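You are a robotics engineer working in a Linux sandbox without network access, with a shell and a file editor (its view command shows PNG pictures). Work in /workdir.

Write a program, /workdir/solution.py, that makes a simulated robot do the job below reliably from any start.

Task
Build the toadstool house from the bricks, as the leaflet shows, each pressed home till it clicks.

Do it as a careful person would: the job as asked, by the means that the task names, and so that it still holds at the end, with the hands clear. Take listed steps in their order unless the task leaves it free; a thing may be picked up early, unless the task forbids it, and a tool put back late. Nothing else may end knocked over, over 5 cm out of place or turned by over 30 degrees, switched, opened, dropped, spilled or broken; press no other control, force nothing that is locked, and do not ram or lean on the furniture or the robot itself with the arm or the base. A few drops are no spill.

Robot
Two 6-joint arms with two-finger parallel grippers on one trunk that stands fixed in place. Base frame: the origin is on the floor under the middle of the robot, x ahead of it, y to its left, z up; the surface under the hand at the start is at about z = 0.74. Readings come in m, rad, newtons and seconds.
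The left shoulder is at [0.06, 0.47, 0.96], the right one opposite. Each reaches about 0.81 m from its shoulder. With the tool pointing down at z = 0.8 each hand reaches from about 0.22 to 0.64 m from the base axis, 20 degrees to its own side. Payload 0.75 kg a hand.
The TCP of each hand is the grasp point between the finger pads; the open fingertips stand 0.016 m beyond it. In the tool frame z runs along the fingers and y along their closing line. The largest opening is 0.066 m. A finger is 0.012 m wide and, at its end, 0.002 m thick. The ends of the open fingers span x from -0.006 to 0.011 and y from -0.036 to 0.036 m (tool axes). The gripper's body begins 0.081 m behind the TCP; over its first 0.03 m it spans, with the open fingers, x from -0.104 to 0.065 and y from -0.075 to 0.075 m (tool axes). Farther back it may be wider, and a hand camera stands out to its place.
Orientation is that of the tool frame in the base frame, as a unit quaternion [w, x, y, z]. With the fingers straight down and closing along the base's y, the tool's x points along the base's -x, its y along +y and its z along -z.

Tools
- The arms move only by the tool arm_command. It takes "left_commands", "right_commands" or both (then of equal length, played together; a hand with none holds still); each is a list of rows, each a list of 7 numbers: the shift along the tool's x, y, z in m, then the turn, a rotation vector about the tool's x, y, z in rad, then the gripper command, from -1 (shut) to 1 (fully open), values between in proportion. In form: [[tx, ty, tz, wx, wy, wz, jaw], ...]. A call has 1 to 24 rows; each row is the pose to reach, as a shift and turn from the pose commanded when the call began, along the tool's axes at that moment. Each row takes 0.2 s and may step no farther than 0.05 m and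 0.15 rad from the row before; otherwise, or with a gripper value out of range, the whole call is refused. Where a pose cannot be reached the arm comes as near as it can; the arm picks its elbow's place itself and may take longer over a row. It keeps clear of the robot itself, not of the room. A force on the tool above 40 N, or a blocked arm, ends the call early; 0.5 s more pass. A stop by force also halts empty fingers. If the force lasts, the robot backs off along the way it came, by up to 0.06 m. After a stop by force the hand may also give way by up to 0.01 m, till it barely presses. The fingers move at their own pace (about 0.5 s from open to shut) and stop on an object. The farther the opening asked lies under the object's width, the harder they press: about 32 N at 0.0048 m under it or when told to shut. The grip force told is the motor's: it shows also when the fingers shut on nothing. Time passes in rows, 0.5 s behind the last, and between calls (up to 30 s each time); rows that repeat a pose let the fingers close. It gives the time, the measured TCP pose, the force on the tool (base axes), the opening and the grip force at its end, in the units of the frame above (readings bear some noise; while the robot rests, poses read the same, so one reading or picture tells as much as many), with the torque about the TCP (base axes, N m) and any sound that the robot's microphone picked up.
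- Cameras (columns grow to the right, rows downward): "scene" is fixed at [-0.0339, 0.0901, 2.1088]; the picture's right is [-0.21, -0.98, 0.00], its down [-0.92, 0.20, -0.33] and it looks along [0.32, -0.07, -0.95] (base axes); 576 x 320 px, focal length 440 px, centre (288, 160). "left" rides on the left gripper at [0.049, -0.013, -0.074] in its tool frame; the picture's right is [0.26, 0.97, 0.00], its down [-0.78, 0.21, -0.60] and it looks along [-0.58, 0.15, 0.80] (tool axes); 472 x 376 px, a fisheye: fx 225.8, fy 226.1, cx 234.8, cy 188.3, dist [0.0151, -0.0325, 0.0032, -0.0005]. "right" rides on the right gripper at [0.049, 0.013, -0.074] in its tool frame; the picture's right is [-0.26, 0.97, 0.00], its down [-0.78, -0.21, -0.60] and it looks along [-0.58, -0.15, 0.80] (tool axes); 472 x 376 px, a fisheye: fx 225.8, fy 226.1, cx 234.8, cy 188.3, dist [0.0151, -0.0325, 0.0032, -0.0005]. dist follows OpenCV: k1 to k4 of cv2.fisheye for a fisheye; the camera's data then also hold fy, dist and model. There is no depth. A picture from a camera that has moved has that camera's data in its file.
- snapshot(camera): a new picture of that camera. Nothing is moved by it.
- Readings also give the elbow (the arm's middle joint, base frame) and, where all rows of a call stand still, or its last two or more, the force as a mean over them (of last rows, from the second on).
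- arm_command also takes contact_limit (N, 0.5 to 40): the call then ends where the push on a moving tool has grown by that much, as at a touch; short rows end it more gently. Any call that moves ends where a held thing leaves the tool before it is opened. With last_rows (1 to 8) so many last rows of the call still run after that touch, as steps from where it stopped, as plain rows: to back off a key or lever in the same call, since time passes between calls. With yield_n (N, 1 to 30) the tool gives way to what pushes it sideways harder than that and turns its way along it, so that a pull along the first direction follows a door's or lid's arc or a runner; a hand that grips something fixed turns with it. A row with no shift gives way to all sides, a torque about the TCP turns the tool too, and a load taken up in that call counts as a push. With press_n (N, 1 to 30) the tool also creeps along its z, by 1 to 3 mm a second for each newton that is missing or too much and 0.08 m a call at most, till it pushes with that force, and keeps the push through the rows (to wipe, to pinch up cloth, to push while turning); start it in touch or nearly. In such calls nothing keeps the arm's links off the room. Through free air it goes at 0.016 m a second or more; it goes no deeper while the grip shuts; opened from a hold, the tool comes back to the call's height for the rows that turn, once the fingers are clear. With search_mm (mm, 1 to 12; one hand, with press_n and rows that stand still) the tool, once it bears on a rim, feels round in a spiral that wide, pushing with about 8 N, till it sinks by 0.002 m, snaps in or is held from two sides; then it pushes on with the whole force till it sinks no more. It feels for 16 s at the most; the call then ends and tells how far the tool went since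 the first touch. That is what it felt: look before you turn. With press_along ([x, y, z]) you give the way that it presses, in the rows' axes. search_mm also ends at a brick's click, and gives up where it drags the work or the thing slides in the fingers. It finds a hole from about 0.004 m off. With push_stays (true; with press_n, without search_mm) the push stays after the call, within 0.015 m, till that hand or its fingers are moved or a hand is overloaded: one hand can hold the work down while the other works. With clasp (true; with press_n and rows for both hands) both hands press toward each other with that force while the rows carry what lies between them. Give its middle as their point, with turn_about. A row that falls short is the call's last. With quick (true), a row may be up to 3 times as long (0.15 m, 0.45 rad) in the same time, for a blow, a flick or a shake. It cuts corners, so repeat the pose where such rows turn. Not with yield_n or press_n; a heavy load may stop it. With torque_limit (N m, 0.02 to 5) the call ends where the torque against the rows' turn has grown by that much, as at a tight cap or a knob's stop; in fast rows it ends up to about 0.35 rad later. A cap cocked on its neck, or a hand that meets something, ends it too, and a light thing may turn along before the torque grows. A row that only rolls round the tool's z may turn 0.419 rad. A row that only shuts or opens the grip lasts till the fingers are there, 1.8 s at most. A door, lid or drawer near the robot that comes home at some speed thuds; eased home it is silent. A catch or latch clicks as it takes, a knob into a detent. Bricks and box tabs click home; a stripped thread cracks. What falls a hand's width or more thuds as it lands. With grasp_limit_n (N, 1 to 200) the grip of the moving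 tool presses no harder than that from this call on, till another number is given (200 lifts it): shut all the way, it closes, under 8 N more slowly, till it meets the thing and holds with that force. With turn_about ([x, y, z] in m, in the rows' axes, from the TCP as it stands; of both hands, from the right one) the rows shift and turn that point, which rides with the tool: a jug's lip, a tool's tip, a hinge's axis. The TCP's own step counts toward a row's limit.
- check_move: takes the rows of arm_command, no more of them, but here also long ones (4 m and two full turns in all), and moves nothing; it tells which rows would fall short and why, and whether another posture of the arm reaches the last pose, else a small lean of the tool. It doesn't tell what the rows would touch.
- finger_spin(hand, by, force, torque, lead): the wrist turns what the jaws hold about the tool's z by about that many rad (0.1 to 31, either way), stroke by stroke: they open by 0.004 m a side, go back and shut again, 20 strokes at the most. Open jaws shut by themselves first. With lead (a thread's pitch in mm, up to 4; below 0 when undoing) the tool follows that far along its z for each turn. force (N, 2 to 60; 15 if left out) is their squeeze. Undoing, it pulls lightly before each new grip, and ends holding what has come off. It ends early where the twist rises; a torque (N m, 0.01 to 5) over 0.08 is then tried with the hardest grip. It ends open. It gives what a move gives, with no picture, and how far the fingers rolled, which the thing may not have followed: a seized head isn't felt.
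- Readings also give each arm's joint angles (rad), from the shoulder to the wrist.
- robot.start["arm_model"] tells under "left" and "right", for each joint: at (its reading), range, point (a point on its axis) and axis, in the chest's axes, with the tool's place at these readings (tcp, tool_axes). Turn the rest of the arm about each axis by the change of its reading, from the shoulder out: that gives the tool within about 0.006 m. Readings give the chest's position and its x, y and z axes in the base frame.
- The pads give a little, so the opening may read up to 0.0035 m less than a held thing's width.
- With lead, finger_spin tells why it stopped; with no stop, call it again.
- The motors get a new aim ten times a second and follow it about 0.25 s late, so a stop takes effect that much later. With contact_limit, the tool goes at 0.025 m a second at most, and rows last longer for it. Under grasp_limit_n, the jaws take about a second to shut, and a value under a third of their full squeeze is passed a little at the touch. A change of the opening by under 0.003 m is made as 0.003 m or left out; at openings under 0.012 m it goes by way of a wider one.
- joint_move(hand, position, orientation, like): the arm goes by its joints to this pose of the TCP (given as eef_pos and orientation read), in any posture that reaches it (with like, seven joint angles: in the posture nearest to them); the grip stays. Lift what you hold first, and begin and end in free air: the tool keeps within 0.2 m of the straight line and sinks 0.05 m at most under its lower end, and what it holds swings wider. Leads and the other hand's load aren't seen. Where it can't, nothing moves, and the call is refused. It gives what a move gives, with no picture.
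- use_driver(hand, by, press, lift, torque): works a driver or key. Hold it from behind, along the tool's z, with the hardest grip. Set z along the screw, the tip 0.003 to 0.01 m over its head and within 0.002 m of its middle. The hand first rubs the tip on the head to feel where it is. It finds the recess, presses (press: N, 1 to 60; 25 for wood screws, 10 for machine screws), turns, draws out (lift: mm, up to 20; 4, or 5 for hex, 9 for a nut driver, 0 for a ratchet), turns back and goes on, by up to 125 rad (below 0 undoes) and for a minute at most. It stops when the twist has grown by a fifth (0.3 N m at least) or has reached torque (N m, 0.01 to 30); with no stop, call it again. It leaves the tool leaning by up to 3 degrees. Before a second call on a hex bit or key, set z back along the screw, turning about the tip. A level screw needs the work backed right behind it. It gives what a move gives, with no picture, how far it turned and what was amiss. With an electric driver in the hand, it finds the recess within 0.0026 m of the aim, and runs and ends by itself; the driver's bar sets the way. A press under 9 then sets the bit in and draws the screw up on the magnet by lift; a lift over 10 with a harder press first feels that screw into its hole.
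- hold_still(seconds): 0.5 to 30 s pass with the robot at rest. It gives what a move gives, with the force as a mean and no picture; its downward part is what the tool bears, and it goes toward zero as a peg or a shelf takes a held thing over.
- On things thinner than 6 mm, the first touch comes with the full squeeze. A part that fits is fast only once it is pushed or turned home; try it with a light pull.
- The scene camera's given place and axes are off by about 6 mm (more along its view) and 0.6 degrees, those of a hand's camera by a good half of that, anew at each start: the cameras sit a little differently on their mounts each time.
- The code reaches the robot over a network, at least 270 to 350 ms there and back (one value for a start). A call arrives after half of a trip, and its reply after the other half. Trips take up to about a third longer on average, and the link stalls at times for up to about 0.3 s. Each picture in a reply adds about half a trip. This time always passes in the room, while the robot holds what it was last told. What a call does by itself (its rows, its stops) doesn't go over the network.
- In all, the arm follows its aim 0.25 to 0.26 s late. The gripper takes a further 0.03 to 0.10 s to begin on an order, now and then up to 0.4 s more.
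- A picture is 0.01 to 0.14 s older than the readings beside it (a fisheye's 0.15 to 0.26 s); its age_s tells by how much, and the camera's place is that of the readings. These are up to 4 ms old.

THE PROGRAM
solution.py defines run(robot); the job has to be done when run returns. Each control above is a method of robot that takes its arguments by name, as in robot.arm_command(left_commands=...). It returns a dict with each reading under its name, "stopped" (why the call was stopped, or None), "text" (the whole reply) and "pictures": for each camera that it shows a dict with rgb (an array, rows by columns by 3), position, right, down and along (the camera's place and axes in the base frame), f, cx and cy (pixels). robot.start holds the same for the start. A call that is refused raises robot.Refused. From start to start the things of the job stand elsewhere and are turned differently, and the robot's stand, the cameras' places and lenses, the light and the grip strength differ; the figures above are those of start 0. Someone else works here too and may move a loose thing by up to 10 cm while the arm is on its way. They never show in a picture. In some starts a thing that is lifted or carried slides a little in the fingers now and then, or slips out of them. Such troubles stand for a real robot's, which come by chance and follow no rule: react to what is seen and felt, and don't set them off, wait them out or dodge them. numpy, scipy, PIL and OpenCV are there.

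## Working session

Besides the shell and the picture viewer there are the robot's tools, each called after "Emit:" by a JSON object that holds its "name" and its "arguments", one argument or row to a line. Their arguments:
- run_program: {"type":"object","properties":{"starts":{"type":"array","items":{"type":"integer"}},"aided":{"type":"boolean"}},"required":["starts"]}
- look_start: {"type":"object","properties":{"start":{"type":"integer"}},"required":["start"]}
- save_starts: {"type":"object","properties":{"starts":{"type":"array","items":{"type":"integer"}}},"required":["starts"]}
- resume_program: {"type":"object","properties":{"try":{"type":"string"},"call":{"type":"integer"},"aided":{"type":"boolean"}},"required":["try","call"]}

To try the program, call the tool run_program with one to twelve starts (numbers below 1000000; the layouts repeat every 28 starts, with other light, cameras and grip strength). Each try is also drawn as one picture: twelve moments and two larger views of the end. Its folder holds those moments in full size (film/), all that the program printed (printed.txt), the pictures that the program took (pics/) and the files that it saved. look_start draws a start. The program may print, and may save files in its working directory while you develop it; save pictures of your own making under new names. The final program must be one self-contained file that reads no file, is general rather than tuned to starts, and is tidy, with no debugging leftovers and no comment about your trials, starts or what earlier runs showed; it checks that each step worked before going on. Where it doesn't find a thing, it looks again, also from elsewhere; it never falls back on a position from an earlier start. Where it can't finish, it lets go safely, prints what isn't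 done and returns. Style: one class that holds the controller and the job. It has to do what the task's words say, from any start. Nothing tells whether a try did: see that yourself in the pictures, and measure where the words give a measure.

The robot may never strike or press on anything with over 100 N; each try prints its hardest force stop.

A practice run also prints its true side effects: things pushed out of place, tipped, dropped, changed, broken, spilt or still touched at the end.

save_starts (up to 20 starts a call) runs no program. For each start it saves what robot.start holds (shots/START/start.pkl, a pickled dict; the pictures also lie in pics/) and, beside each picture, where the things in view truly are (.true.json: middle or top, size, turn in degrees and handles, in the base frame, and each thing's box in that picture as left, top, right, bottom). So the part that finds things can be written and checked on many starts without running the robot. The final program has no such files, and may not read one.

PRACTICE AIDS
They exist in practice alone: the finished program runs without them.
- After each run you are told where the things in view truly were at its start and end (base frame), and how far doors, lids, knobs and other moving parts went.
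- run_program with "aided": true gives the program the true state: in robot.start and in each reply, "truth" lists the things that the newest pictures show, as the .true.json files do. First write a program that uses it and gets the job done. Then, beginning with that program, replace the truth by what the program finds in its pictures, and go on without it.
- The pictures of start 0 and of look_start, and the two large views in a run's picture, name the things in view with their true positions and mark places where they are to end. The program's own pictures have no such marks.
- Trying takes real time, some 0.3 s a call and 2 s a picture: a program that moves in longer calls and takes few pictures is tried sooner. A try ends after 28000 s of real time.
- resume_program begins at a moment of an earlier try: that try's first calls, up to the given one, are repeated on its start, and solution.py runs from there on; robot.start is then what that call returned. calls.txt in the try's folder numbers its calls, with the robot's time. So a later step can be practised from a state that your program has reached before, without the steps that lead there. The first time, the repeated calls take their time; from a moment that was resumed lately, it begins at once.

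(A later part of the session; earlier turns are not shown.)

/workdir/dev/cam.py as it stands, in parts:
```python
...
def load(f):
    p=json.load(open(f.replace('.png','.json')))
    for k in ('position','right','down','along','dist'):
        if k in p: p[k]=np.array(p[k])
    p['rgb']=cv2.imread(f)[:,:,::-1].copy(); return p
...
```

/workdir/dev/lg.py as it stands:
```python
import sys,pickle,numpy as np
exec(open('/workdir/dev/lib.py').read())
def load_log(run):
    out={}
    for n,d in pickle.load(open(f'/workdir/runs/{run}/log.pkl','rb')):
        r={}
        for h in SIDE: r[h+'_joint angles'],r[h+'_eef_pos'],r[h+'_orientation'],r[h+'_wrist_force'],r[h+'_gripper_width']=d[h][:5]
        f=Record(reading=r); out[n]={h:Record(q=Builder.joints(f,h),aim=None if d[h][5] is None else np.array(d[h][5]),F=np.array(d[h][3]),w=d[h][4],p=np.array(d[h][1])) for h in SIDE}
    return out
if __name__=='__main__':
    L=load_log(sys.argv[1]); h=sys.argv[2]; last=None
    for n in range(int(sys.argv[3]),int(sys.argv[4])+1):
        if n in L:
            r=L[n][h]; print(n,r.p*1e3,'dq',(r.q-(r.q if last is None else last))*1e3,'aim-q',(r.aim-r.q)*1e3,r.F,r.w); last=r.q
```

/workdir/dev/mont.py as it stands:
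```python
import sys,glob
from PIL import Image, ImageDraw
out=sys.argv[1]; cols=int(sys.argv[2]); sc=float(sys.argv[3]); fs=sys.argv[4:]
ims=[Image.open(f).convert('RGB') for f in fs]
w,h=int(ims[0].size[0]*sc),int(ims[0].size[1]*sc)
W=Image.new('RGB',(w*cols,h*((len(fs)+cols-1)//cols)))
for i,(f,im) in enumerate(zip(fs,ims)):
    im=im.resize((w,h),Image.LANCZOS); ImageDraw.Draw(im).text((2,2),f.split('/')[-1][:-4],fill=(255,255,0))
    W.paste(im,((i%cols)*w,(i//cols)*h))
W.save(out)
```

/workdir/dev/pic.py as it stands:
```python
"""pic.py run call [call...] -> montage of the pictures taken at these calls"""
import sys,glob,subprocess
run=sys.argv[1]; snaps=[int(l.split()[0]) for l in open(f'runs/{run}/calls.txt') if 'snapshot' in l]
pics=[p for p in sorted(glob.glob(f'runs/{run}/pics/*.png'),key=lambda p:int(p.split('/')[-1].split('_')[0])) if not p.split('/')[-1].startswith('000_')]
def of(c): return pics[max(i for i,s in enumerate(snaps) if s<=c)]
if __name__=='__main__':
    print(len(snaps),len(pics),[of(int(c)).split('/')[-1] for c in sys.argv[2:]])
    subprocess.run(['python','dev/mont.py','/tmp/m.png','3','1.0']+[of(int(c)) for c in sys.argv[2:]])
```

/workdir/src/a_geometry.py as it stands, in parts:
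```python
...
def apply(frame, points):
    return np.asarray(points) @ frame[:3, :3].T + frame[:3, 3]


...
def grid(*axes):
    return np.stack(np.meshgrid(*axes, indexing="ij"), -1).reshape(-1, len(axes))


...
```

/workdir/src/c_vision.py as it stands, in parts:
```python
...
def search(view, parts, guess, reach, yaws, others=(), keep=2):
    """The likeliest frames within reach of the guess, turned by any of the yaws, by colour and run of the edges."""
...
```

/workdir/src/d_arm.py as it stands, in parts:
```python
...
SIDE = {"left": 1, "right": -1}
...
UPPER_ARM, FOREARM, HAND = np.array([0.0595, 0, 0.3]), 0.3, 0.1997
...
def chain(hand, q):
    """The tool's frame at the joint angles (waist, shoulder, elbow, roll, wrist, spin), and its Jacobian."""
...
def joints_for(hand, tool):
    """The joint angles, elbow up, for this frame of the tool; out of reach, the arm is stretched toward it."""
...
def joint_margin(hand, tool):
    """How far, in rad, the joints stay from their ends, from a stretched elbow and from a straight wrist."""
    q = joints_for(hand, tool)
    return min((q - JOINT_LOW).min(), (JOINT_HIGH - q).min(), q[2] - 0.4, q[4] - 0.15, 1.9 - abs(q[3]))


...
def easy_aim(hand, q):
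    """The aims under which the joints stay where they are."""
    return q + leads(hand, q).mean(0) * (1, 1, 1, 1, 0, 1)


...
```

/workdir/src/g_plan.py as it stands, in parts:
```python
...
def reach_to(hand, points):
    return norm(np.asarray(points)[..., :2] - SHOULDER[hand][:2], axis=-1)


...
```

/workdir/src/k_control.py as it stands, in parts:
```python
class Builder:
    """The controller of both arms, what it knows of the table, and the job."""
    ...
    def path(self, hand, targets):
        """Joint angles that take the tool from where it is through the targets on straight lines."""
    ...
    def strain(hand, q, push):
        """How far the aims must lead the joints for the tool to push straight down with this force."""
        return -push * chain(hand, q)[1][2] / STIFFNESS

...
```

```bash
cd /workdir; cat > /tmp/pr2.py <<'E'
exec(open('dev/lib.py').read())
import re,pickle
P=pickle.load(open('runs/021_start0/probe.pkl','rb'))
D=pickle.load(open('/tmp/D.pkl','rb'))
pts=grid([-0.04,0.065],[-0.075,0.075],[-0.078,-0.11])
rows=[]
for hand,t,i in D:
    s=SIDE[hand]; w=t[:3,3]-HAND*t[:3,2]; p=apply(t,pts); q=joints_for(hand,t)
    rows.append([s*t[1,3]*1e3,t[2,3]*1e3,t[0,3]*1e3,np.degrees(np.arccos(min(1,-t[2,2]))),np.degrees(np.arctan2(s*t[1,0],t[0,0])),w[0]*1e3,s*w[1]*1e3,w[2]*1e3,p[:,0].min()*1e3,p[p[:,0].argmin(),2]*1e3,i,q[2]*57.3])
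rows=np.array(rows); np.set_printoptions(precision=0,suppress=True,linewidth=200,threshold=100000)
print('by tool z: n, min/median/max of model x')
for lo,hi in ((750,760),(760,799),(799,801),(801,830),(830,860),(860,900),(900,1100)):
  for l0,l1 in ((0,1),(1,15),(15,28),(28,45)):
    v=rows[(rows[:,1]>=lo)&(rows[:,1]<hi)&(rows[:,3]>=l0)&(rows[:,3]<l1)]
    if len(v): print(lo,l0,len(v),np.percentile(v[:,8],[0,10,50,90,100]),'tcp',np.percentile(v[:,2],[0,50,100]))
print(rows[rows[:,8]>180])
print(rows[rows[:,1]>830])
E
python /tmp/pr2.py
```

```text
by tool z: n, min/median/max of model x
750 0 227 [137. 141. 160. 174. 209.] tcp [205. 242. 274.]
750 1 35 [137. 140. 158. 174. 176.] tcp [240. 255. 261.]
750 15 20 [141. 143. 161. 173. 178.] tcp [239. 258. 278.]
750 28 9 [139. 141. 159. 175. 176.] tcp [238. 263. 292.]
760 0 20 [138. 140. 158. 162. 167.] tcp [208. 239. 248.]
760 1 2 [131. 132. 135. 138. 139.] tcp [234. 240. 247.]
760 15 1 [170. 170. 170. 170. 170.] tcp [263. 263. 263.]
760 28 1 [161. 161. 161. 161. 161.] tcp [276. 276. 276.]
799 0 132 [127. 129. 151. 159. 173.] tcp [197. 235. 251.]
799 1 23 [119. 123. 129. 150. 155.] tcp [208. 239. 253.]
799 15 18 [116. 120. 138. 152. 154.] tcp [211. 246. 274.]
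799 28 11 [121. 125. 127. 148. 150.] tcp [240. 259. 278.]
801 0 18 [123. 125. 136. 151. 156.] tcp [191. 225. 237.]
801 1 1 [114. 114. 114. 114. 114.] tcp [219. 219. 219.]
801 15 7 [ 94. 103. 126. 138. 149.] tcp [222. 238. 246.]
801 28 1 [121. 121. 121. 121. 121.] tcp [239. 239. 239.]
830 0 11 [111. 113. 123. 139. 145.] tcp [193. 214. 221.]
830 1 2 [92. 92. 95. 98. 98.] tcp [197. 204. 210.]
830 15 3 [107. 108. 114. 119. 120.] tcp [211. 216. 245.]
830 28 2 [ 73.  77.  93. 109. 113.] tcp [199. 226. 254.]
860 0 5 [ 93.  96. 115. 132. 133.] tcp [176. 185. 217.]
860 15 2 [71. 73. 80. 88. 89.] tcp [191. 192. 192.]
860 28 4 [ 53.  54.  56.  99. 117.] tcp [173. 184. 233.]
900 0 5 [72. 73. 81. 88. 92.] tcp [158. 166. 188.]
900 1 2 [50. 52. 62. 72. 74.] tcp [167. 172. 178.]
900 15 1 [53. 53. 53. 53. 53.] tcp [181. 181. 181.]
900 28 2 [50. 51. 55. 60. 61.] tcp [183. 188. 194.]
[[443. 755. 269.   0.  26. 269. 443. 955. 200. 833.  12. 151.]
 [442. 755. 274.   0.  22. 274. 442. 955. 209. 833.  11. 149.]
 [365. 755. 242.   0.   2. 242. 365. 955. 200. 833.  15. 151.]
 [402. 755. 255.   0.  16. 255. 402. 955. 196. 833.  13. 151.]]
[[ 468.  893.  191.   20. -158.  127.  446. 1081.   71.  973.   20.  164.]
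 [ 487.  931.  170.    0. -142.  170.  487. 1131.   72. 1009.   22.  152.]
 [ -68.  854.  211.   19.   77.  182.  -10. 1043.  114.  953.   18.   79.]
 [ -19.  845.  199.   28.  154.  133.   48. 1021.   73.  923.   19.  100.]
 [ 377.  831.  203.    0.   15.  203.  377. 1030.  145.  909.   19.  156.]
 [ 367.  845.  198.    0. -162.  198.  367. 1045.  113.  923.   19.  154.]
 [ 331.  836.  218.    0. -124.  218.  331. 1035.  120.  914.   17.  148.]
 [ 133.  836.  214.    0.  137.  214.  133. 1036.  115.  914.   17.  114.]
 [ 401.  901.  178.    7.  111.  159.  414. 1100.   74.  999.   21.  157.]
 [  34.  846.  214.    0.  -90.  214.   34. 1045.  139.  924.   17.   89.]
 [ 405.  883.  198.    0.   97.  198.  405. 1083.  115.  961.   19.  154.]
 [ 258.  844.  210.   10.  135.  186.  282. 1041.   98.  941.   18.  144.]
 [ 171.  865.  181.   33. -160.   79.  208. 1033.   57.  905.   21.  138.]
 [ 406.  928.  160.    0.  -88.  160.  406. 1128.   83. 1006.   23.  152.]
 [ 122.  864.  173.   34.  178.   91.  200. 1028.   55.  949.   22.  136.]
 [ 459.  946.  167.   15. -111.  119.  441. 1139.   50. 1027.   22.  155.]
 [ 356.  865.  192.   25.  176.  139.  419. 1047.   89.  967.   20.  167.]
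 [ 373.  887.  177.    0.   52.  177.  373. 1087.   93.  965.   21.  153.]
 [ 499.  833.  245.   16.  129.  192.  507. 1026.  120.  913.   14.  162.]
 [ 363.  863.  176.    0.    4.  176.  363. 1062.  131.  941.   21.  155.]
 [ 245.  837.  219.    0. -117.  219.  245. 1037.  123.  915.   17.  135.]
 [ 452.  881.  185.    0.  163.  185.  452. 1081.  101.  959.   20.  158.]
 [ 270.  852.  193.    0.   23.  193.  270. 1051.  127.  930.   20.  141.]
 [ 465.  955.  158.    0.  -99.  158.  465. 1155.   74. 1033.   23.  149.]
 [ 465.  935.  166.    0.  -68.  166.  465. 1134.   81. 1013.   22.  152.]
 [  88.  837.  217.    0.  127.  217.   88. 1036.  118.  946.   17.  104.]
 [ 433.  865.  217.    0.   69.  217.  433. 1064.  133.  943.   17.  154.]
 [ 272.  844.  206.    0.  147.  206.  272. 1044.  111.  922.   18.  140.]
 [ 224.  835.  221.    0.  110.  221.  224. 1034.  128.  913.   17.  131.]
 [ 473.  963.  183.   28. -111.   94.  443. 1139.   50. 1013.   21.  156.]
 [ 382.  844.  215.    0.   87.  215.  382. 1044.  138.  922.   17.  153.]
 [ 453.  950.  181.   27.  108.  101.  493. 1129.   53. 1005.   21.  158.]
 [ 449.  880.  233.   32. -175.  127.  458. 1049.  117.  934.   16.  170.]
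 [ 368.  841.  216.   21. -170.  146.  375. 1028.  107.  915.   17.  164.]
 [ 420.  938.  194.   30. -154.   95.  407. 1111.   61.  992.   19.  159.]
 [ 335.  846.  197.   12. -163.  155.  336. 1041.   92.  935.   19.  156.]
 [ 422.  910.  188.    0. -145.  188.  422. 1109.   92.  988.   20.  152.]
 [ 431.  849.  254.   33. -141.  146.  417. 1016.  113.  891.   13.  169.]
 [ 391.  884.  187.   30.  152.   89.  397. 1057.   53.  936.   20.  167.]]
```

```bash
cd /workdir; cat dev/sync.py; cat > /tmp/pr3.py <<'E'
exec(open('dev/lib.py').read())
import re,pickle
D=pickle.load(open('/tmp/D.pkl','rb'))
P=pickle.load(open('runs/021_start0/probe.pkl','rb'))
def m(t,a,r2):
    n=np.array([np.cos(a),0,np.sin(a)]); z=t[:3,2]; p=t[:3,3]-(0,0,0.833)
    return min(n@(p-0.078*z)-0.078*np.sqrt(1-(n@z)**2), n@(p-0.2*z)-r2)
for a in (0.3,0.35,0.4,0.45,0.5):
  for r2 in (0.03,0.06,0.08):
    v=np.array([m(t,a,r2) for h,t,i in D if reach_to(h,t[:3,3])>0.25]); print(a,r2,np.percentile(v*1e3,[0,10,50,75,90,97,100]))
a=0.4
for h,t,i in D:
    if m(t,a,0.03)>0.168: print(h,t[:3,3]*1e3,round(m(t,a,0.03)*1e3),round(float(reach_to(h,t[:3,3])),3),joints_for(h,t)*57.3)
for h,T,txt in P:
    if 'body' not in txt and 'every' not in txt:
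        i=int(re.search(r'\(row (\d+)',txt)[1])-1; print(txt[txt.index('('):][:60],joints_for(h,T[i])*57.3,round(joint_margin(h,T[i]),2))
E
python /tmp/pr3.py
```

```text
import sys; args=sys.argv[1:]
exec(open('/workdir/dev/lg.py').read().split("if __name__")[0])
allr=[]
for run in sorted(sum((glob.glob(f'/workdir/runs/{p}*') for p in args),[])):
    run=run.split('/')[-1]
    if not os.path.exists(f'/workdir/runs/{run}/log.pkl'): continue
    L=load_log(run); ns=sorted(L)
    for h in SIDE:
        bad=False; prev=None
        for n in ns:
            r=L[n][h]
            if r.aim is None or (prev is not None and prev.aim is not None and np.allclose(prev.aim,r.aim)): continue
            big=prev is not None and norm(r.p-prev.p)>0.05
            if big:
                d=(r.aim-easy_aim(h,r.q))*1e3; allr.append(d)
                now=(np.abs(d)>[25,50,35,30,30,35]).any()
                if now and not bad: print(run[4:],h,n,prev.p*1e3,'->',r.p*1e3,d.round(),'q',(r.q*100).round())
                bad=now
            prev=r
print(np.percentile(allr,[1,5,50,95,99],axis=0))
0.3 0.03 [ 85.5 139.5 156.7 164.8 167.1 168.3 169.1]
0.3 0.06 [ 74.8 139.4 156.7 164.7 167.1 168.3 169.1]
0.3 0.08 [ 54.8 136.3 156.7 164.6 167.  168.1 169.1]
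0.35 0.03 [ 87.3 139.4 155.5 162.8 164.8 165.7 166.3]
0.35 0.06 [ 83.  139.  155.4 162.8 164.8 165.7 166.3]
0.35 0.08 [ 63.  136.2 155.  162.7 164.8 165.7 166.3]
0.4 0.03 [ 88.8 138.1 153.  161.2 163.  164.  164.9]
0.4 0.06 [ 88.8 138.1 153.  161.2 163.  164.  164.9]
0.4 0.08 [ 70.9 135.6 152.9 161.2 163.  164.  164.9]
0.45 0.03 [ 90.1 135.7 150.4 157.6 161.5 162.7 163.7]
0.45 0.06 [ 90.1 135.7 150.4 157.6 161.5 162.7 163.7]
0.45 0.08 [ 78.3 134.8 150.4 157.6 161.5 162.7 163.7]
0.5 0.03 [ 91.1 133.4 147.1 154.1 160.2 161.1 163.7]
0.5 0.06 [ 91.1 133.4 147.1 154.1 160.2 161.1 163.7]
0.5 0.08 [ 85.4 133.4 147.1 154.1 160.2 161.1 163.7]
left [251.  463.3 800. ] 177 0.191 [  -2.    -2.5  153.7    0.    28.9 -143.9]
left [269.  442.6 755. ] 176 0.211 [ -7.5  12.1 150.5   0.   17.4 146.8]
right [ 274.  -442.1  755. ] 181 0.216 [   7.4   12.5  149.5    0.    18.  -150.4]
left [234.  471.5 820.4] 169 0.174 [  0.5 -10.9 155.9   0.   35.   68. ]
right [ 246.  -484.1  800. ] 172 0.187 [  -4.3   -3.2  154.6    0.    28.7 -106.9]
right [ 245.  -413.8  800. ] 171 0.193 [ 16.9  -2.2 153.2   0.   29.  155.1]
left [245.  480.1 800. ] 171 0.185 [  3.1  -3.4 154.8   0.   28.6 -75.6]
left [244.  472.1 800. ] 170 0.184 [  0.7  -3.6 155.    0.   28.6  87.1]
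left [245.  497.3 800.9] 172 0.187 [  8.4  -3.4 154.4   0.   29.  100.1]
left [217.  433.4 864.7] 171 0.161 [-13.1 -24.  154.3   0.   49.7  97.8]
right [ 245.  -419.1  800. ] 171 0.192 [ 15.4  -2.4 153.5   0.   28.9 151.9]
left [245.  470.8 800. ] 171 0.185 [  0.2  -3.5 154.8   0.   28.6 -66.7]
left [243.  422.4 800. ] 169 0.189 [-14.6  -2.8 154.    0.   28.8 -82.6]
(row 17: joint 6 at its end (1 is at the shoulder); short by [ 26.7 -29.4 143.2   0.   66.2 178.4] -0.06
(row 1: joint 6 at its end (1 is at the shoulder); short by  [-54.3  54.6  61.3   0.   64.2 151.4] 0.27
(row 24: the arm can't take that pose from this posture; sho [134.7 -80.8 156.7  -6.3 140.4 138.7] -0.25
(row 1: joint 6 at its end (1 is at the shoulder); short by  [-39.5  33.3 104.8   0.   41.9 148.4] 0.46
(row 1: joint 6 at its end (1 is at the shoulder); short by  [  37.8   32.1  107.3    0.    40.6 -167.9] 0.12
(row 1: joint 6 at its end (1 is at the shoulder); short by  [  41.7   15.8   89.3    0.    74.9 -158.7] 0.28
(row 1: joint 6 at its end (1 is at the shoulder); short by  [-50.6  33.4  71.6   0.   75.  162. ] 0.22
(row 1: joint 6 at its end (1 is at the shoulder); short by  [-36.8  31.4 108.7   0.   39.9 167.2] 0.13
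(row 1: joint 6 at its end (1 is at the shoulder); short by  [-43.2  15.8  72.5   0.   91.8 159.8] 0.26
(row 1: joint 6 at its end (1 is at the shoulder); short by  [  52.5   49.9   70.7    0.    59.4 -160.8] 0.24
(row 1: joint 6 at its end (1 is at the shoulder); short by  [-49.3  38.9  82.6   0.   58.5 170.4] 0.08
(row 1: joint 6 at its end (1 is at the shoulder); short by  [-50.   45.1  80.7   0.   54.3 168.3] 0.11
(row 1: joint 6 at its end (1 is at the shoulder); short by  [-54.9  56.4  57.5   0.   66.1 138.9] 0.24
(row 1: joint 6 at its end (1 is at the shoulder); short by  [  35.5   14.6  105.4    0.    60.1 -169.1] 0.1
(row 1: joint 6 at its end (1 is at the shoulder); short by  [-57.1  66.1  37.9   0.   76.  137.3] 0.07
(row 1: joint 6 at its end (1 is at the shoulder); short by  [-47.2  41.   89.1   0.   50.  140.8] 0.51
(row 1: joint 6 at its end (1 is at the shoulder); short by  [-51.9  48.6  73.3   0.   58.  133.2] 0.37
(row 1: joint 6 at its end (1 is at the shoulder); short by  [-49.9  39.9  80.5   0.   59.5 147.7] 0.47
(row 1: joint 6 at its end (1 is at the shoulder); short by  [  36.7   31.4  108.8    0.    39.8 -168.1] 0.12
(row 1: joint 6 at its end (1 is at the shoulder); short by  [-52.1  48.9  72.8   0.   58.3 135.5] 0.37
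(row 21: joint 6 at its end (1 is at the shoulder); short by [ -70.6    3.2  104.8    0.    72.  -177.4] -0.05
(row 1: joint 6 at its end (1 is at the shoulder); short by  [-53.7  52.8  64.9   0.   62.3 142.3] 0.3
(row 1: joint 6 at its end (1 is at the shoulder); short by  [  55.    56.6   57.1    0.    66.3 -155.9] 0.23
(row 1: joint 6 at its end (1 is at the shoulder); short by  [-53.2  49.1  67.6   0.   63.3 130.1] 0.37
(row 1: joint 6 at its end (1 is at the shoulder); short by  [-49.   38.4  83.6   0.   58.1 162.5] 0.21
(row 1: joint 6 at its end (1 is at the shoulder); short by  [-45.1  38.4  94.4   0.   47.3 140.8] 0.55
(row 1: joint 6 at its end (1 is at the shoulder); short by  [-30.5  28.1 115.6   0.   36.3 160.8] 0.24
(row 1: joint 6 at its end (1 is at the shoulder); short by  [-43.8  31.4  96.7   0.   51.9 146.4] 0.49
(row 1: joint 6 at its end (1 is at the shoulder); short by  [-42.2  35.5 100.2   0.   44.3 148.5] 0.46
(row 22: joint 6 at its end (1 is at the shoulder); short by [ 71.1  -3.6  97.5   0.   86.1 177.2] -0.04
(row 1: joint 6 at its end (1 is at the shoulder); short by  [  51.5   33.4   53.6    0.    93.1 -132.7] 0.53
(row 1: joint 6 at its end (1 is at the shoulder); short by  [  37.6   32.   107.6    0.    40.4 -143.4] 0.55
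(row 1: joint 6 at its end (1 is at the shoulder); short by  [-38.   26.2 106.5   0.   47.3 150.6] 0.42
```

```bash
cd /workdir; cat dev/lg.py | head -20; cat > /tmp/pr4.py <<'E'
import sys; args=['017','016','015']
exec(open('/workdir/dev/lg.py').read().split("if __name__")[0])
def bm(t,a=0.4):
    n=np.array([np.cos(a),0,np.sin(a)]); z=t[:3,2]; p=t[:3,3]-(0,0,0.833)
    return n@(p-0.078*z)-0.078*np.sqrt(1-(n@z)**2)-0.165
for run in sorted(sum((glob.glob(f'/workdir/runs/{p}*') for p in args),[])):
    run=run.split('/')[-1]
    if not os.path.exists(f'/workdir/runs/{run}/log.pkl'): continue
    L=load_log(run); ns=sorted(L)
    for h in SIDE:
        prev=None;last=-99
        for n in ns:
            r=L[n][h]
            if r.aim is None or (prev is not None and prev.aim is not None and np.allclose(prev.aim,r.aim)): continue
            t=chain(h,r.aim)[0]
            if (bm(t)<0.005 or r.aim[2]>2.5) and n>last+10: print(run,h,n,t[:3,3]*1e3,round(bm(t)*1e3),(r.aim*100).round(),((r.aim-easy_aim(h,r.q))*1e3).round()); last=n
            prev=r
E
python /tmp/pr4.py; python dev/sync.py 017
```

```text
import sys,pickle,numpy as np
exec(open('/workdir/dev/lib.py').read())
def load_log(run):
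    out={}
    for n,d in pickle.load(open(f'/workdir/runs/{run}/log.pkl','rb')):
        r={}
        for h in SIDE: r[h+'_joint angles'],r[h+'_eef_pos'],r[h+'_orientation'],r[h+'_wrist_force'],r[h+'_gripper_width']=d[h][:5]
        f=Record(reading=r); out[n]={h:Record(q=Builder.joints(f,h),aim=None if d[h][5] is None else np.array(d[h][5]),F=np.array(d[h][3]),w=d[h][4],p=np.array(d[h][1])) for h in SIDE}
    return out
if __name__=='__main__':
    L=load_log(sys.argv[1]); h=sys.argv[2]; last=None
    for n in range(int(sys.argv[3]),int(sys.argv[4])+1):
        if n in L:
            r=L[n][h]; print(n,r.p*1e3,'dq',(r.q-(r.q if last is None else last))*1e3,'aim-q',(r.aim-r.q)*1e3,r.F,r.w); last=r.q
016_start0 right 594 [282.7 -15.4 804.8] 3 [125.  57. 172. -66.  60. 134.] [  5.  21.  -9. -11.  -5.   8.]
016_start0 right 629 [283.1 -38.3 805.5] 3 [124.  52. 182. -71.  57. 140.] [  2.  19.  -8. -10. -10.  11.]
016_start11 left 450 [259.3  39.1 762.6] -2 [-116.   69.  158.    8.   84.  211.] [ 1. 15.  7. -6. -3.  1.]
017_start1 left 70 [290.4   2.6 780.6] -16 [-129.   65.  190.  181.   50. -238.] [ 0. 14. -0.  3.  7. -3.]
017_start10 left 441 [253.9 -29.  767.2] 3 [-119.   87.  119.   -2.  106.   62.] [-1. 14.  2. -1. -8. -1.]
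017_start10 right 98 [261.8   8.9 774.6] 4 [120.  81. 129.  -9. 103.  -9.] [ 0. 18.  3.  0. -7.  0.]
017_start10 right 187 [261.6 -37.7 760.8] 0 [116.  71. 153.  -9.  89.  -9.] [ 2. 20.  4.  2. -6.  1.]
017_start10 right 263 [264.4 -19.9 765.5] 3 [117.  74. 146.  -9.  92.  -8.] [ 1. 21. -8.  3. -5.  7.]
017_start10 right 301 [255.5  -7.9 796.4] -7 [118.  54. 181.  -9.  37.  -8.] [  1. -20.   5.   8.  -8. -10.]
017_start2 left 590 [259.6 -10.8 803.8] -15 [-135.  105.   80.   45.  164. -233.] [-5. 13. -3.  7. -2. -7.]
017_start2 right 584 [266.6  32.3 802.5] 0 [119.  59. 177.  -7.  18.   7.] [  4. -22.  10. -12.  -7.  16.]
017_start5 left 46 [266.9 139.1 775.9] -25 [-117.   39.  228.  146.   32. -215.] [  -9.   62.   -6.  136.  -12. -146.]
017_start6 left 625 [310.4 223.  763.1] 4 [-103.   41.  237.  153.   45. -235.] [ -3.  33.  12. -24. -25.  -7.]
017_start6 left 641 [286.3 129.  802.8] 3 [-116.   36.  215.   93.   46. -158.] [  1.  15.   5. -10.   2.  12.]
017_start6 left 652 [288.9 123.5 780.7] -3 [-116.   43.  213.  103.   42. -174.] [ -0.  -0.   1. -14.  -0.  16.]
017_start6 left 663 [280.6 135.2 761.1] -15 [-116.   47.  214.   99.   42. -171.] [ -3.  30.  13. -16.  -2.  -4.]
017_start6 left 715 [285.7 130.4 795.6] 4 [-121.   52.  186.   61.   91. -203.] [-3. 12.  9.  8. -4. -2.]
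017_start8 left 484 [248.  -12.7 792. ] 3 [-121.   76.  132.    2.  104. -237.] [-3. 15.  0.  1. -9. -5.]
017_start8 left 546 [243.4 -13.4 791.9] -1 [-121.   76.  132.    2.  104. -288.] [-2. 19. -2. -2. -7.  2.]
017_start8 left 640 [289.6 390.3 795. ] 44 [-34.   9. 251.   2.  52. 148.] [  4.  27.  13.  -1. -21.  -2.]
017_start8 right 476 [250.3   0.6 774.3] -1 [119.  77. 136.  -2. 100.  -5.] [  1.  18. -10.  -6.   0.  11.]
017_start8 right 538 [248.6  -1.9 776.6] -2 [120.  76. 137.  -3. 101. -54.] [-3. 21. -6. -7. -5.  3.]
start1 left 75 [275.6  19.  783.9] -> [310.9 461.3 990.1] [ 27. -45.  -8.  -6.  31.  22.] q [ -3. -34. 216.  -1. 130.  -4.]
start1 left 158 [459.3 243.5 787.5] -> [306.7  -9.3 758.5] [-10. -18.  41.   4. -17. -13.] q [-109.   89.  117.   -2.  105.   -1.]
start1 left 276 [311.7 -19.5 789.5] -> [309.3 462.6 989.3] [ 18. -39. -16.  -2.  34.  11.] q [ -2. -35. 217.  -1. 129.  -3.]
start1 right 492 [ 517.  -501.6  901.7] -> [ 626.4 -501.6  901. ] [  3.  38. -45.   1.  19.  -0.] q [ -8.  86.  74.   7. 154.  -2.]
start1 right 608 [ 518.8 -162.4  901.2] -> [ 596.4 -183.2  896.6] [ -1.  34. -35.  -0.   7.   4.] q [ 47.  83.  84.   7. 123.  -3.]
start1 right 671 [ 298.2 -463.1  996.9] -> [ 597.9 -184.5  896.4] [  7.  34. -38.  -2.  14.   8.] q [ 47.  83.  84.   7. 123.  -3.]
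start10 right 306 [244.7 -32.9 833. ] -> [ 301.1 -479.6 1014.7] [  6.  33.  24.  -2. -43.  17.] q [  3. -38. 211.  -9. 141. -11.]
start5 left 46 [556.1  44.7 788.2] -> [268.8 145.6 787.1] [  -9.   62.   -6.  136.  -12. -146.] q [-116.   34.  229.  133.   33. -200.]
[[ -10.1  -47.2 -119.4  -26.4  -58.9  -13.3]
 [  -6.4  -26.6  -30.   -14.7  -21.8   -7.8]
 [   0.4   13.8   -2.9   -0.4   -1.6    1. ]
 [   8.3   30.3   13.9    4.9    9.1   51.8]
 [  43.5   81.7   55.5   13.5   37.    94.7]]
```

```bash
cd /workdir; for s in 4 8; do echo == $s; n=$(grep -n "STEP 16" runs/017_start$s/trace.txt | cut -d: -f1); tail -n +$n runs/017_start$s/trace.txt | grep -v -E "settle|examine|fuse" | cut -c1-210 | head -75; done
```

```text
== 4
519| STEP 16 orange round 910.0 clicks 15 
524| pick round 0.048 [-0.2 -1.2 -0.7 -0.2  0.1 -0.2]
524| pick round 0.048 [-0.2 -1.2 -0.7 -0.2  0.1 -0.2]
525| gripped 30.5
529| held [0.3 0.2 1.3 0.  0.  0.1] match 0.09 0.57 0.55 tilted by [-0.2  0.1  0.1  0.2  0.1 -0.1]
531| held [ 0. -0. -0. -0. -0.  0.] match 0.58 0.59 0.58 tilted by [-0.6  0.1  0.2  0.2  0.2 -0.2]
534| TRY 7 [-4.4 -1.8 28.3  2.4 -2.9  1.9] [-2.3, 2.4, 9.0]
535| ** arm_command None click
535| press 13 [-7.4 28.6 -2.9 10.5  7.7 16.1] [4.1, -0.6, 14.6]
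540| seat [-0.  -0.  -0.3  0.   0.  -0. ] match 0.53 col 1.00 n 104
540| STEP 17 blue round 948.9 clicks 16 
544| pick round 0.048 [-0.3 -1.1  0.3 -0.  -0.3 -0.3]
544| pick round 0.048 [-0.3 -1.1  0.3 -0.  -0.3 -0.3]
545| gripped 30.200000000000003
548| held [ 0.5  0.8 -0.6 -0.  -0.  -0. ] match 0.26 0.40 0.38 tilted by [-3.4 -0.2  2.2 -0.8  0.5 -0.1]
550| held [ 0. -0. -0. -0.  0.  0.] match 0.45 0.45 0.49 tilted by [-2.1 -0.3  1.2 -1.1  0.6  0.3]
552| TRY 7 [-5.1 -1.1 27.5  3.6  2.6  2.5] [-2.7, 4.5, 9.8]
553| press 13 [ -7.7 -29.3   4.8  -7.6  -5.3  17. ] [3.1, -1.2, 15.2]
554| press 19 [ -6.8 -30.2   2.9  -7.8  -8.8  21.1] [3.0, -3.0, 26.9]
555| press 23 [ -7.4 -32.1   3.4  -8.4 -11.7  24.5] [7.0, -2.9, 29.3]
556| press 25 [ -6.6 -32.6   3.1  -9.2 -13.4  26. ] [5.6, 0.3, 30.1]
558| held [ -1.5  -0.3  -2.2  -1.8 -11.5   0.9] match 0.14 0.23 0.37 tilted by [0. 0. 0. 0. 0. 0.]
558| sunk [ -2.6   0.9   2.4  -1.6 -10.4   3. ]
560| held [ 0. -0.  0. -0. -0.  0.] match 0.41 0.40 0.40 tilted by [-0.1 -0.   0.1 -0.6  0.2 -0.2]
560| MISHAP the brick has shifted in the fingers 
570| pick round 0.048 [ 0.3 -1.   0.5 -0.1 -0.3 -0. ]
570| pick round 0.048 [ 0.3 -1.   0.5 -0.1 -0.3 -0. ]
571| gripped 30.5
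574| held [ 0.2  0.8 -1.  -0.  -0.  -0. ] match 0.26 0.42 0.45 tilted by [-1.5 -0.6  0.5 -1.4  1.  -0.2]
576| held [ 0.  0.  0. -0.  0.  0.] match 0.42 0.45 0.48 tilted by [-0.8 -0.2  0.1 -0.1  0.6 -0. ]
579| TRY 7 [ 2.5 -3.  31.4 -0.9  7.2  2.6] [-2.7, 2.5, 9.6]
580| press 13 [ -2.8 -32.3   4.9 -11.8  -1.7  19.6] [4.1, -1.3, 15.4]
581| press 19 [ -1.2 -33.2   3.1 -12.9  -5.3  24.2] [1.4, 0.1, 26.0]
582| press 24 [ -2.  -35.    1.7 -13.3  -8.1  27. ] [5.7, -3.3, 30.2]
584| held [ -1.4  -0.5  -2.5  -0.6 -11.5   0.9] match 0.16 0.26 0.40 tilted by [0. 0. 0. 0. 0. 0.]
584| sunk [-3.1  0.7  2.7 -2.1 -9.8  2.4]
586| held [ 0. -0. -0. -0. -0.  0.] match 0.40 0.40 0.42 tilted by [-0.  -0.1  0.1 -0.  -0.2 -0.6]
586| MISHAP the brick has shifted in the fingers 
596| pick round 0.048 [ 0.1 -1.2  0.5  0.  -0.1 -0.3]
596| pick round 0.048 [ 0.1 -1.2  0.5  0.  -0.1 -0.3]
597| gripped 30.200000000000003
600| held [ 0.3  0.6 -0.8 -0.   0.  -0. ] match 0.25 0.42 0.44 tilted by [-0.1  0.   0.   0.1  0.3 -0.1]
602| held [-0. -0. -0.  0.  0. -0.] match 0.42 0.43 0.43 tilted by [-1.7 -0.   1.4 -0.7  0.4  0.2]
609| TRY 7 [-0.8 -0.6 27.2  1.3  2.2  1.7] [-3.8, 4.9, 10.6]
610| press 13 [ -2.6 -34.2   1.9 -11.5  -8.   18.9] [3.5, -1.5, 15.9]
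611| press 19 [ -0.7 -35.1   0.7 -10.4 -11.   22.5] [0.2, 1.5, 24.6]
612| press 25 [ -1.1 -35.6  -0.2 -10.7 -12.7  26.2] [5.9, -1.8, 30.1]
614| held [ -1.6  -0.3  -2.7  -1.3 -11.7   0.9] match 0.09 0.25 0.41 tilted by [0. 0. 0. 0. 0. 0.]
614| sunk [ -3.7   0.9   2.9  -2.1 -10.3   2.5]
616| held [ 0. -0.  0. -0. -0.  0.] match 0.41 0.41 0.39 tilted by [ 0.1  0.  -0.1  0.4 -0.1 -0.2]
616| MISHAP the brick has shifted in the fingers 
626| pick round 0.048 [ 0.4 -0.9  1.2  0.1 -0.1 -0.2]
626| pick round 0.048 [ 0.4 -0.9  1.2  0.1 -0.1 -0.2]
627| gripped 30.200000000000003
630| held [ 0.6  0.6 -0.8 -0.   0.  -0. ] match 0.30 0.44 0.45 tilted by [-0.1 -0.  -0.  -0.1  0.4  0.1]
632| held [-0.  0. -0.  0.  0. -0.] match 0.40 0.43 0.49 tilted by [-1.6 -0.3  1.1 -1.2  0.8  0.2]
644| TRY 7 [ -5.5 -17.2  27.1  -7.9   7.7  -3.9] [-4.8, 7.1, 10.7]
645| press 13 [ -6.9 -55.3  -9.1 -20.   -2.   15.4] [3.7, -2.9, 14.4]
646| press 19 [ -4.  -54.2 -10.6 -19.4  -4.4  16.2] [0.3, 1.8, 25.3]
647| press 24 [ -5.1 -57.7 -18.8 -22.8 -10.7  23.2] [4.7, -1.5, 25.2]
649| held [ -1.4  -0.4  -3.6  -0.8 -12.    0.4] match 0.09 0.15 0.34 tilted by [0. 0. 0. 0. 0. 0.]
649| MISHAP the brick isn't seen in the fingers 
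650| ** arm_command None pop
659| pick round 0.048 [ 0.2 -1.2  0.9 -0.1 -0.  -0.1]
659| pick round 0.048 [ 0.2 -1.2  0.9 -0.1 -0.  -0.1]
660| gripped 30.5
663| held [ 0.5  0.7 -0.6 -0.  -0.  -0. ] match 0.25 0.44 0.47 tilted by [-1.2 -0.2  0.6 -0.6  0.4 -0.1]
665| held [ 0.4 -0.1 -0.6  0.   0.   0. ] match 0.37 0.43 0.43 tilted by [-1.1 -0.2  0.7 -0.1  0.3 -0.1]
671| TRY 7 [ 0.7 -5.4 36.3 -7.1  9.1  0.8] [-4.1, 3.9, 10.7]
672| press 13 [  0.1 -32.3  10.  -18.5  -0.3  16.9] [3.5, -1.6, 16.3]
673| press 19 [  0.4 -34.9   9.3 -18.2  -4.7  23.9] [3.5, -0.6, 24.7]
674| press 25 [ -0.8 -46.1   2.  -23.   -7.9  28.3] [6.3, -0.5, 26.9]
676| held [ -4.4   1.2   2.   -2.2 -11.8   1.2] match 0.10 0.24 0.37 tilted by [0. 0. 0. 0. 0. 0.]
676| sunk [ 0.7  1.2 -0.1 -0.5 -9.5  3. ]
678| held [-0.  0. -0.  0.  0. -0.] match 0.34 0.36 0.38 tilted by [-2.5 -0.4  1.8 -0.2  0.  -0.4]
== 8
678| STEP 16 orange round 1144.2 clicks 15 
683| pick round 0.048 [-1.1 -1.1  2.1 -0.1 -0.   0.3]
683| pick round 0.048 [-1.1 -1.1  2.1 -0.1 -0.   0.3]
684| gripped 30.4
687| held [ 0.7  0.3 -0.8  0.   0.   0.1] match 0.31 0.45 0.49 tilted by [-0.1  0.6  0.4  0.2 -0.3  0. ]
689| held [ 0.  0.  0. -0. -0.  0.] match 0.50 0.53 0.53 tilted by [ 0.1  0.2  0.   0.2 -0.2 -0.2]
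694| TRY 7 [-8.   7.9 31.7  2.8 -1.7  3.9] [-1.8, 2.8, 8.5]
695| press 13 [-11.   30.7  23.8  13.1 -12.4 -14. ] [3.7, -3.9, 12.6]
697| held [-0.5  0.2 -0.3 -0.6 -1.5  0.3] match 0.33 0.38 0.47 tilted by [0. 0. 0. 0. 0. 0.]
700| held [-0.2 -0.1 -0.3  0.4 -1.1 -0.5] match 0.40 0.42 0.52 tilted by [0. 0. 0. 0. 0. 0.]
702| held [-0. -0. -0.  0. -0. -0.] match 0.52 0.52 0.57 tilted by [ 0.  -0.1 -0.  -0.3 -0.5 -0.1]
707| TRY 7 [-9.4 17.1 26.   7.5 -2.   5.8] [-5.2, 3.5, 7.7]
708| press 13 [-23.2  56.5  -1.7  21.8  -8.8  -7.3] [3.8, -2.3, 9.5]
709| press 19 [-22.2  59.6  -9.5  19.3  -9.1 -10.7] [0.9, -2.1, 16.8]
710| ** arm_command None click
710| press 25 [-21.8  68.  -17.   22.2 -11.8 -14. ] [3.6, -5.3, 21.9]
715| seat [ 0.   0.  -0.4  0.   0.  -0. ] match 0.53 col 0.90 n 110
715| STEP 17 blue round 1202.4 clicks 16 
719| pick round 0.048 [ 0.8 -0.6  1.7  0.4 -0.7  0.3]
719| pick round 0.048 [ 0.8 -0.6  1.7  0.4 -0.7  0.3]
720| gripped 30.599999999999998
723| held [1.2 0.5 1.2 0.  0.  0. ] match 0.07 0.43 0.42 tilted by [ 0.1  0.1  0.   0.1 -0.8  0.1]
725| held [ 0.  0.  0. -0.  0.  0.] match 0.44 0.44 0.45 tilted by [ 0.   0.4  0.2  0.  -0.6  0. ]
729| TRY 7 [ 4.7 -8.3 28.7 -4.8  2.   4.9] [-2.3, 2.6, 5.2]
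730| press 13 [ -5.  -59.1  -6.2 -16.6  16.1 -14.4] [2.8, -4.3, 11.0]
731| press 19 [ -4.6 -56.6 -16.2 -13.3  20.  -16.6] [-2.0, 1.5, 21.3]
732| press 25 [ -7.8 -63.7 -33.  -17.5  24.8 -17.9] [-1.6, -2.4, 23.9]
734| held [ -2.6  -1.   -2.9   0.4 -11.5  -0.3] match 0.17 0.17 0.33 tilted by [0. 0. 0. 0. 0. 0.]
734| MISHAP the brick isn't seen in the fingers 
746| pick round 0.048 [-1.1  0.3 -3.4  0.4  0.   0.3]
747| pick round 0.048 [-1.2  0.6 -1.3  0.3  0.3  0. ]
748| gripped 30.599999999999998
751| held [-0.   0.5  0.1 -0.  -0.  -0. ] match 0.38 0.41 0.42 tilted by [-0.  -0.1 -0.  -0.   0.   0. ]
753| held [ 0.  0. -0.  0. -0. -0.] match 0.46 0.47 0.48 tilted by [-0.1  0.4  0.2  0.   0.1 -0. ]
765| TRY 7 [ -1.  -14.2  36.6 -16.8   8.2   2.8] [-0.2, 2.2, 6.0]
766| press 13 [  0.1 -50.9   9.1 -28.2  20.1 -15.1] [0.7, -2.7, 14.2]
767| press 19 [ -2.7 -48.5   6.  -24.6  24.  -16. ] [-2.6, 2.2, 26.0]
768| press 24 [ -3.2 -51.5   4.2 -25.8  26.5 -20.2] [-3.6, -2.4, 28.2]
770| held [ -1.8  -0.1   0.3  -0.7 -11.7   0.3] match 0.17 0.14 0.41 tilted by [0. 0. 0. 0. 0. 0.]
770| sunk [-0.6  2.5  1.3 -8.4 -2.1 -1.9]
772| held [ 0.  0.  0.  0. -0. -0.] match 0.43 0.46 0.44 tilted by [ 0.1 -0.2 -0.2 -0.5 -0.  -0. ]
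772| MISHAP the brick has shifted in the fingers 
782| pick round 0.048 [ 0.4  0.8  1.5  0.4 -0.6 -0.2]
782| pick round 0.048 [ 0.4  0.8  1.5  0.4 -0.6 -0.2]
783| gripped 30.599999999999998
786| held [ 0.2  0.4  0.2 -0.   0.  -0. ] match 0.45 0.46 0.46 tilted by [ 0.1  0.1  0.   0.3 -0.5  0.1]
788| held [ 0.  0.  0.  0. -0. -0.] match 0.49 0.48 0.53 tilted by [-0.  -0.  -0.1  0.3  0.4  0.2]
791| TRY 7 [ 2.2 -9.8 33.8 -6.   8.   0.5] [-2.3, 2.6, 7.0]
792| press 13 [ -3.2 -50.7   4.2 -17.9  18.4 -16. ] [-0.8, -0.6, 14.4]
793| press 19 [ -3.4 -49.   -2.2 -15.4  24.5 -19.3] [-1.3, 0.8, 22.6]
794| press 25 [ -5.  -52.9 -13.8 -17.2  30.3 -22.7] [2.1, -4.0, 22.5]
796| held [ -4.4   0.2   0.2  -0.5 -11.6  -0.1] match 0.13 0.17 0.41 tilted by [0. 0. 0. 0. 0. 0.]
796| sunk [-0.4  1.1  0.9 -9.2 -2.2 -1.9]
798| held [ 0.  0.  0.  0. -0. -0.] match 0.43 0.43 0.44 tilted by [-0.   0.5  0.3  0.2 -0.1  0.3]
798| MISHAP the brick has shifted in the fingers 
808| pick round 0.048 [-0.3 -0.1  2.2  0.3 -0.6  0.1]
808| pick round 0.048 [-0.3 -0.1  2.2  0.3 -0.6  0.1]
809| gripped 30.599999999999998
812| held [-0.3  0.3  0.2  0.   0.   0. ] match 0.36 0.44 0.43 tilted by [ 0.2  0.  -0.   0.2 -0.7 -0. ]
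814| held [ 0.  0.  0. -0.  0.  0.] match 0.47 0.46 0.45 tilted by [-0.   0.1 -0.1  0.4  0.1  0. ]
826| TRY 7 [  6.2  -4.9  40.6 -18.    9.3   6. ] [-1.9, 2.2, 6.4]
827| press 13 [  7.9 -35.7  13.4 -27.9  19.   -5.8] [3.4, -5.0, 8.4]
828| ** arm_command None click
828| press 19 [  3.5 -49.  -10.3 -28.9  22.5 -10.6] [-0.4, 0.8, 18.1]
832| seat [-0.   0.  -0.1  0.  -0.  -0. ] match 0.57 col 1.00 n 127
832| FINAL False 17 
```

```bash
cd /workdir; python dev/pic.py 017_start4 550 558 560 649; h=$(grep SITE runs/017_start4/trace.txt | tail -1 | awk '{print $3}'); echo $h; python dev/lg.py 017_start4 $h 549 558; python dev/lg.py 017_start4 $h 531 537; python - <<'E'
exec(open('/workdir/dev/lg.py').read().split("if __name__")[0])
L=load_log('017_start4')
for h in SIDE: 
  for n in (534,552): print(h,L[n][h].q*57.3, Builder.strain(h,L[n][h].q,13)*1e3)
E
```

```text
127 127 ['605_left.png', '613_left.png', '615_left.png', '707_left.png']
left
549 [374.   88.1 783. ] dq [0. 0. 0. 0. 0. 0.] aim-q [ -1.2  -4.3   2.6   7.6  -2.6 -11.4] [ 1.2 -2.3  3.1] 0.0302
551 [375.7  87.8 783.4] dq [ -0.    0.8   1.7  25.5  -2.8 -28.1] aim-q [ -0.1 -10.7  -6.   -1.1   2.8   2.4] [ 1.  -1.2  2.6] 0.0302
552 [375.4  89.2 778.7] dq [ -0.5  10.4   0.2   9.3  -0.3 -10.1] aim-q [ 0.4  5.8 -4.5 -9.1  0.3  9.4] [-2.7  4.5  9.8] 0.0302
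553 [373.   90.5 776.3] dq [  3.    1.7  -1.6 -40.2   0.9   9. ] aim-q [ -3.1  17.4  12.7 -18.2  -0.2  -9.7] [ 3.1 -1.2 15.2] 0.0305
554 [373.   90.6 776.1] dq [ 0.7 -0.4  1.6  0.  -3.3 -9. ] aim-q [ -5.6  36.8  18.4 -16.2  -4.3 -16.7] [ 3.  -3.  26.9] 0.0305
555 [372.9  90.7 776. ] dq [ 0.8 -1.1  1.6 -2.1 -2.2 -5.2] aim-q [ -6.8  47.1  21.  -33.3  -1.1  -8.3] [ 7.  -2.9 29.3] 0.0305
556 [372.9  90.8 776. ] dq [ 0.9 -0.4  0.2 -3.6 -1.6  0.3] aim-q [ -8.1  50.9  21.7 -36.4   1.5  -6. ] [ 5.6  0.3 30.1] 0.0305
557 [373.   90.6 775.5] dq [ 0.5  1.9 -1.7 -1.5 -0.2 -0.1] aim-q [ -0.7 -24.5  -2.5   1.8   0.2  -0.6] [-0.1  0.4 -0.4] 0.0305
532 [399.9 177.6 785.9] dq [0. 0. 0. 0. 0. 0.] aim-q [ -0.2  -9.7  -2.9  14.3   7.2 -14.5] [-1.9  3.5  0. ] 0.0305
533 [401.  177.9 787.1] dq [ -0.4  -0.5  -0.1  10.6   5.5 -10.4] aim-q [ 0.3 -8.4 -4.1 -1.   2.6  9.7] [-0.4  0.8  2.4] 0.0305
534 [399.8 179.5 780.4] dq [ -1.7  17.3  -0.5  11.1   1.9 -14.1] aim-q [  1.5   4.3  -3.7 -10.9  -1.9  13.4] [-2.3  2.4  9. ] 0.0305
535 [397.2 180.3 777.2] dq [  1.6   2.9  -0.5 -32.2  -7.    0. ] aim-q [ -1.8  14.6   9.7 -28.5 -11.7  -0.7] [ 4.1 -0.6 14.6] 0.0305
536 [396.9 180.4 776.9] dq [ 0.6  0.3 -0.7 -5.4 -1.5  1.8] aim-q [ -0.7 -20.9  -3.6   5.6   1.5  -2.5] [ 0.5  0.8 -0.6] 0.0305
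537 [396.7 180.  777. ] dq [-0.6 -0.2 -0.5 -1.9 -0.2 -5. ] aim-q [  0.4 -20.4  -3.8   2.1   0.2   4.3] [ 0.5 -1.  -1.3] 0.0343
left [ -53.    29.9  116.2   70.8   30.8 -110.1] [  0.   21.4  13.5 -61.  -18.8   0. ]
left [-59.3  34.9 102.4  47.6  31.2 -80.5] [  0.   24.   15.3 -58.7   0.7  -0. ]
right [ -1.3 -22.3 122.4   3.5  78.3  -2. ] [ -0.   11.9  17.2 -13.4   2.   -0. ]
right [ -1.3 -22.4 122.4   3.5  78.3  -2. ] [ -0.   11.9  17.3 -13.4   2.   -0. ]
```

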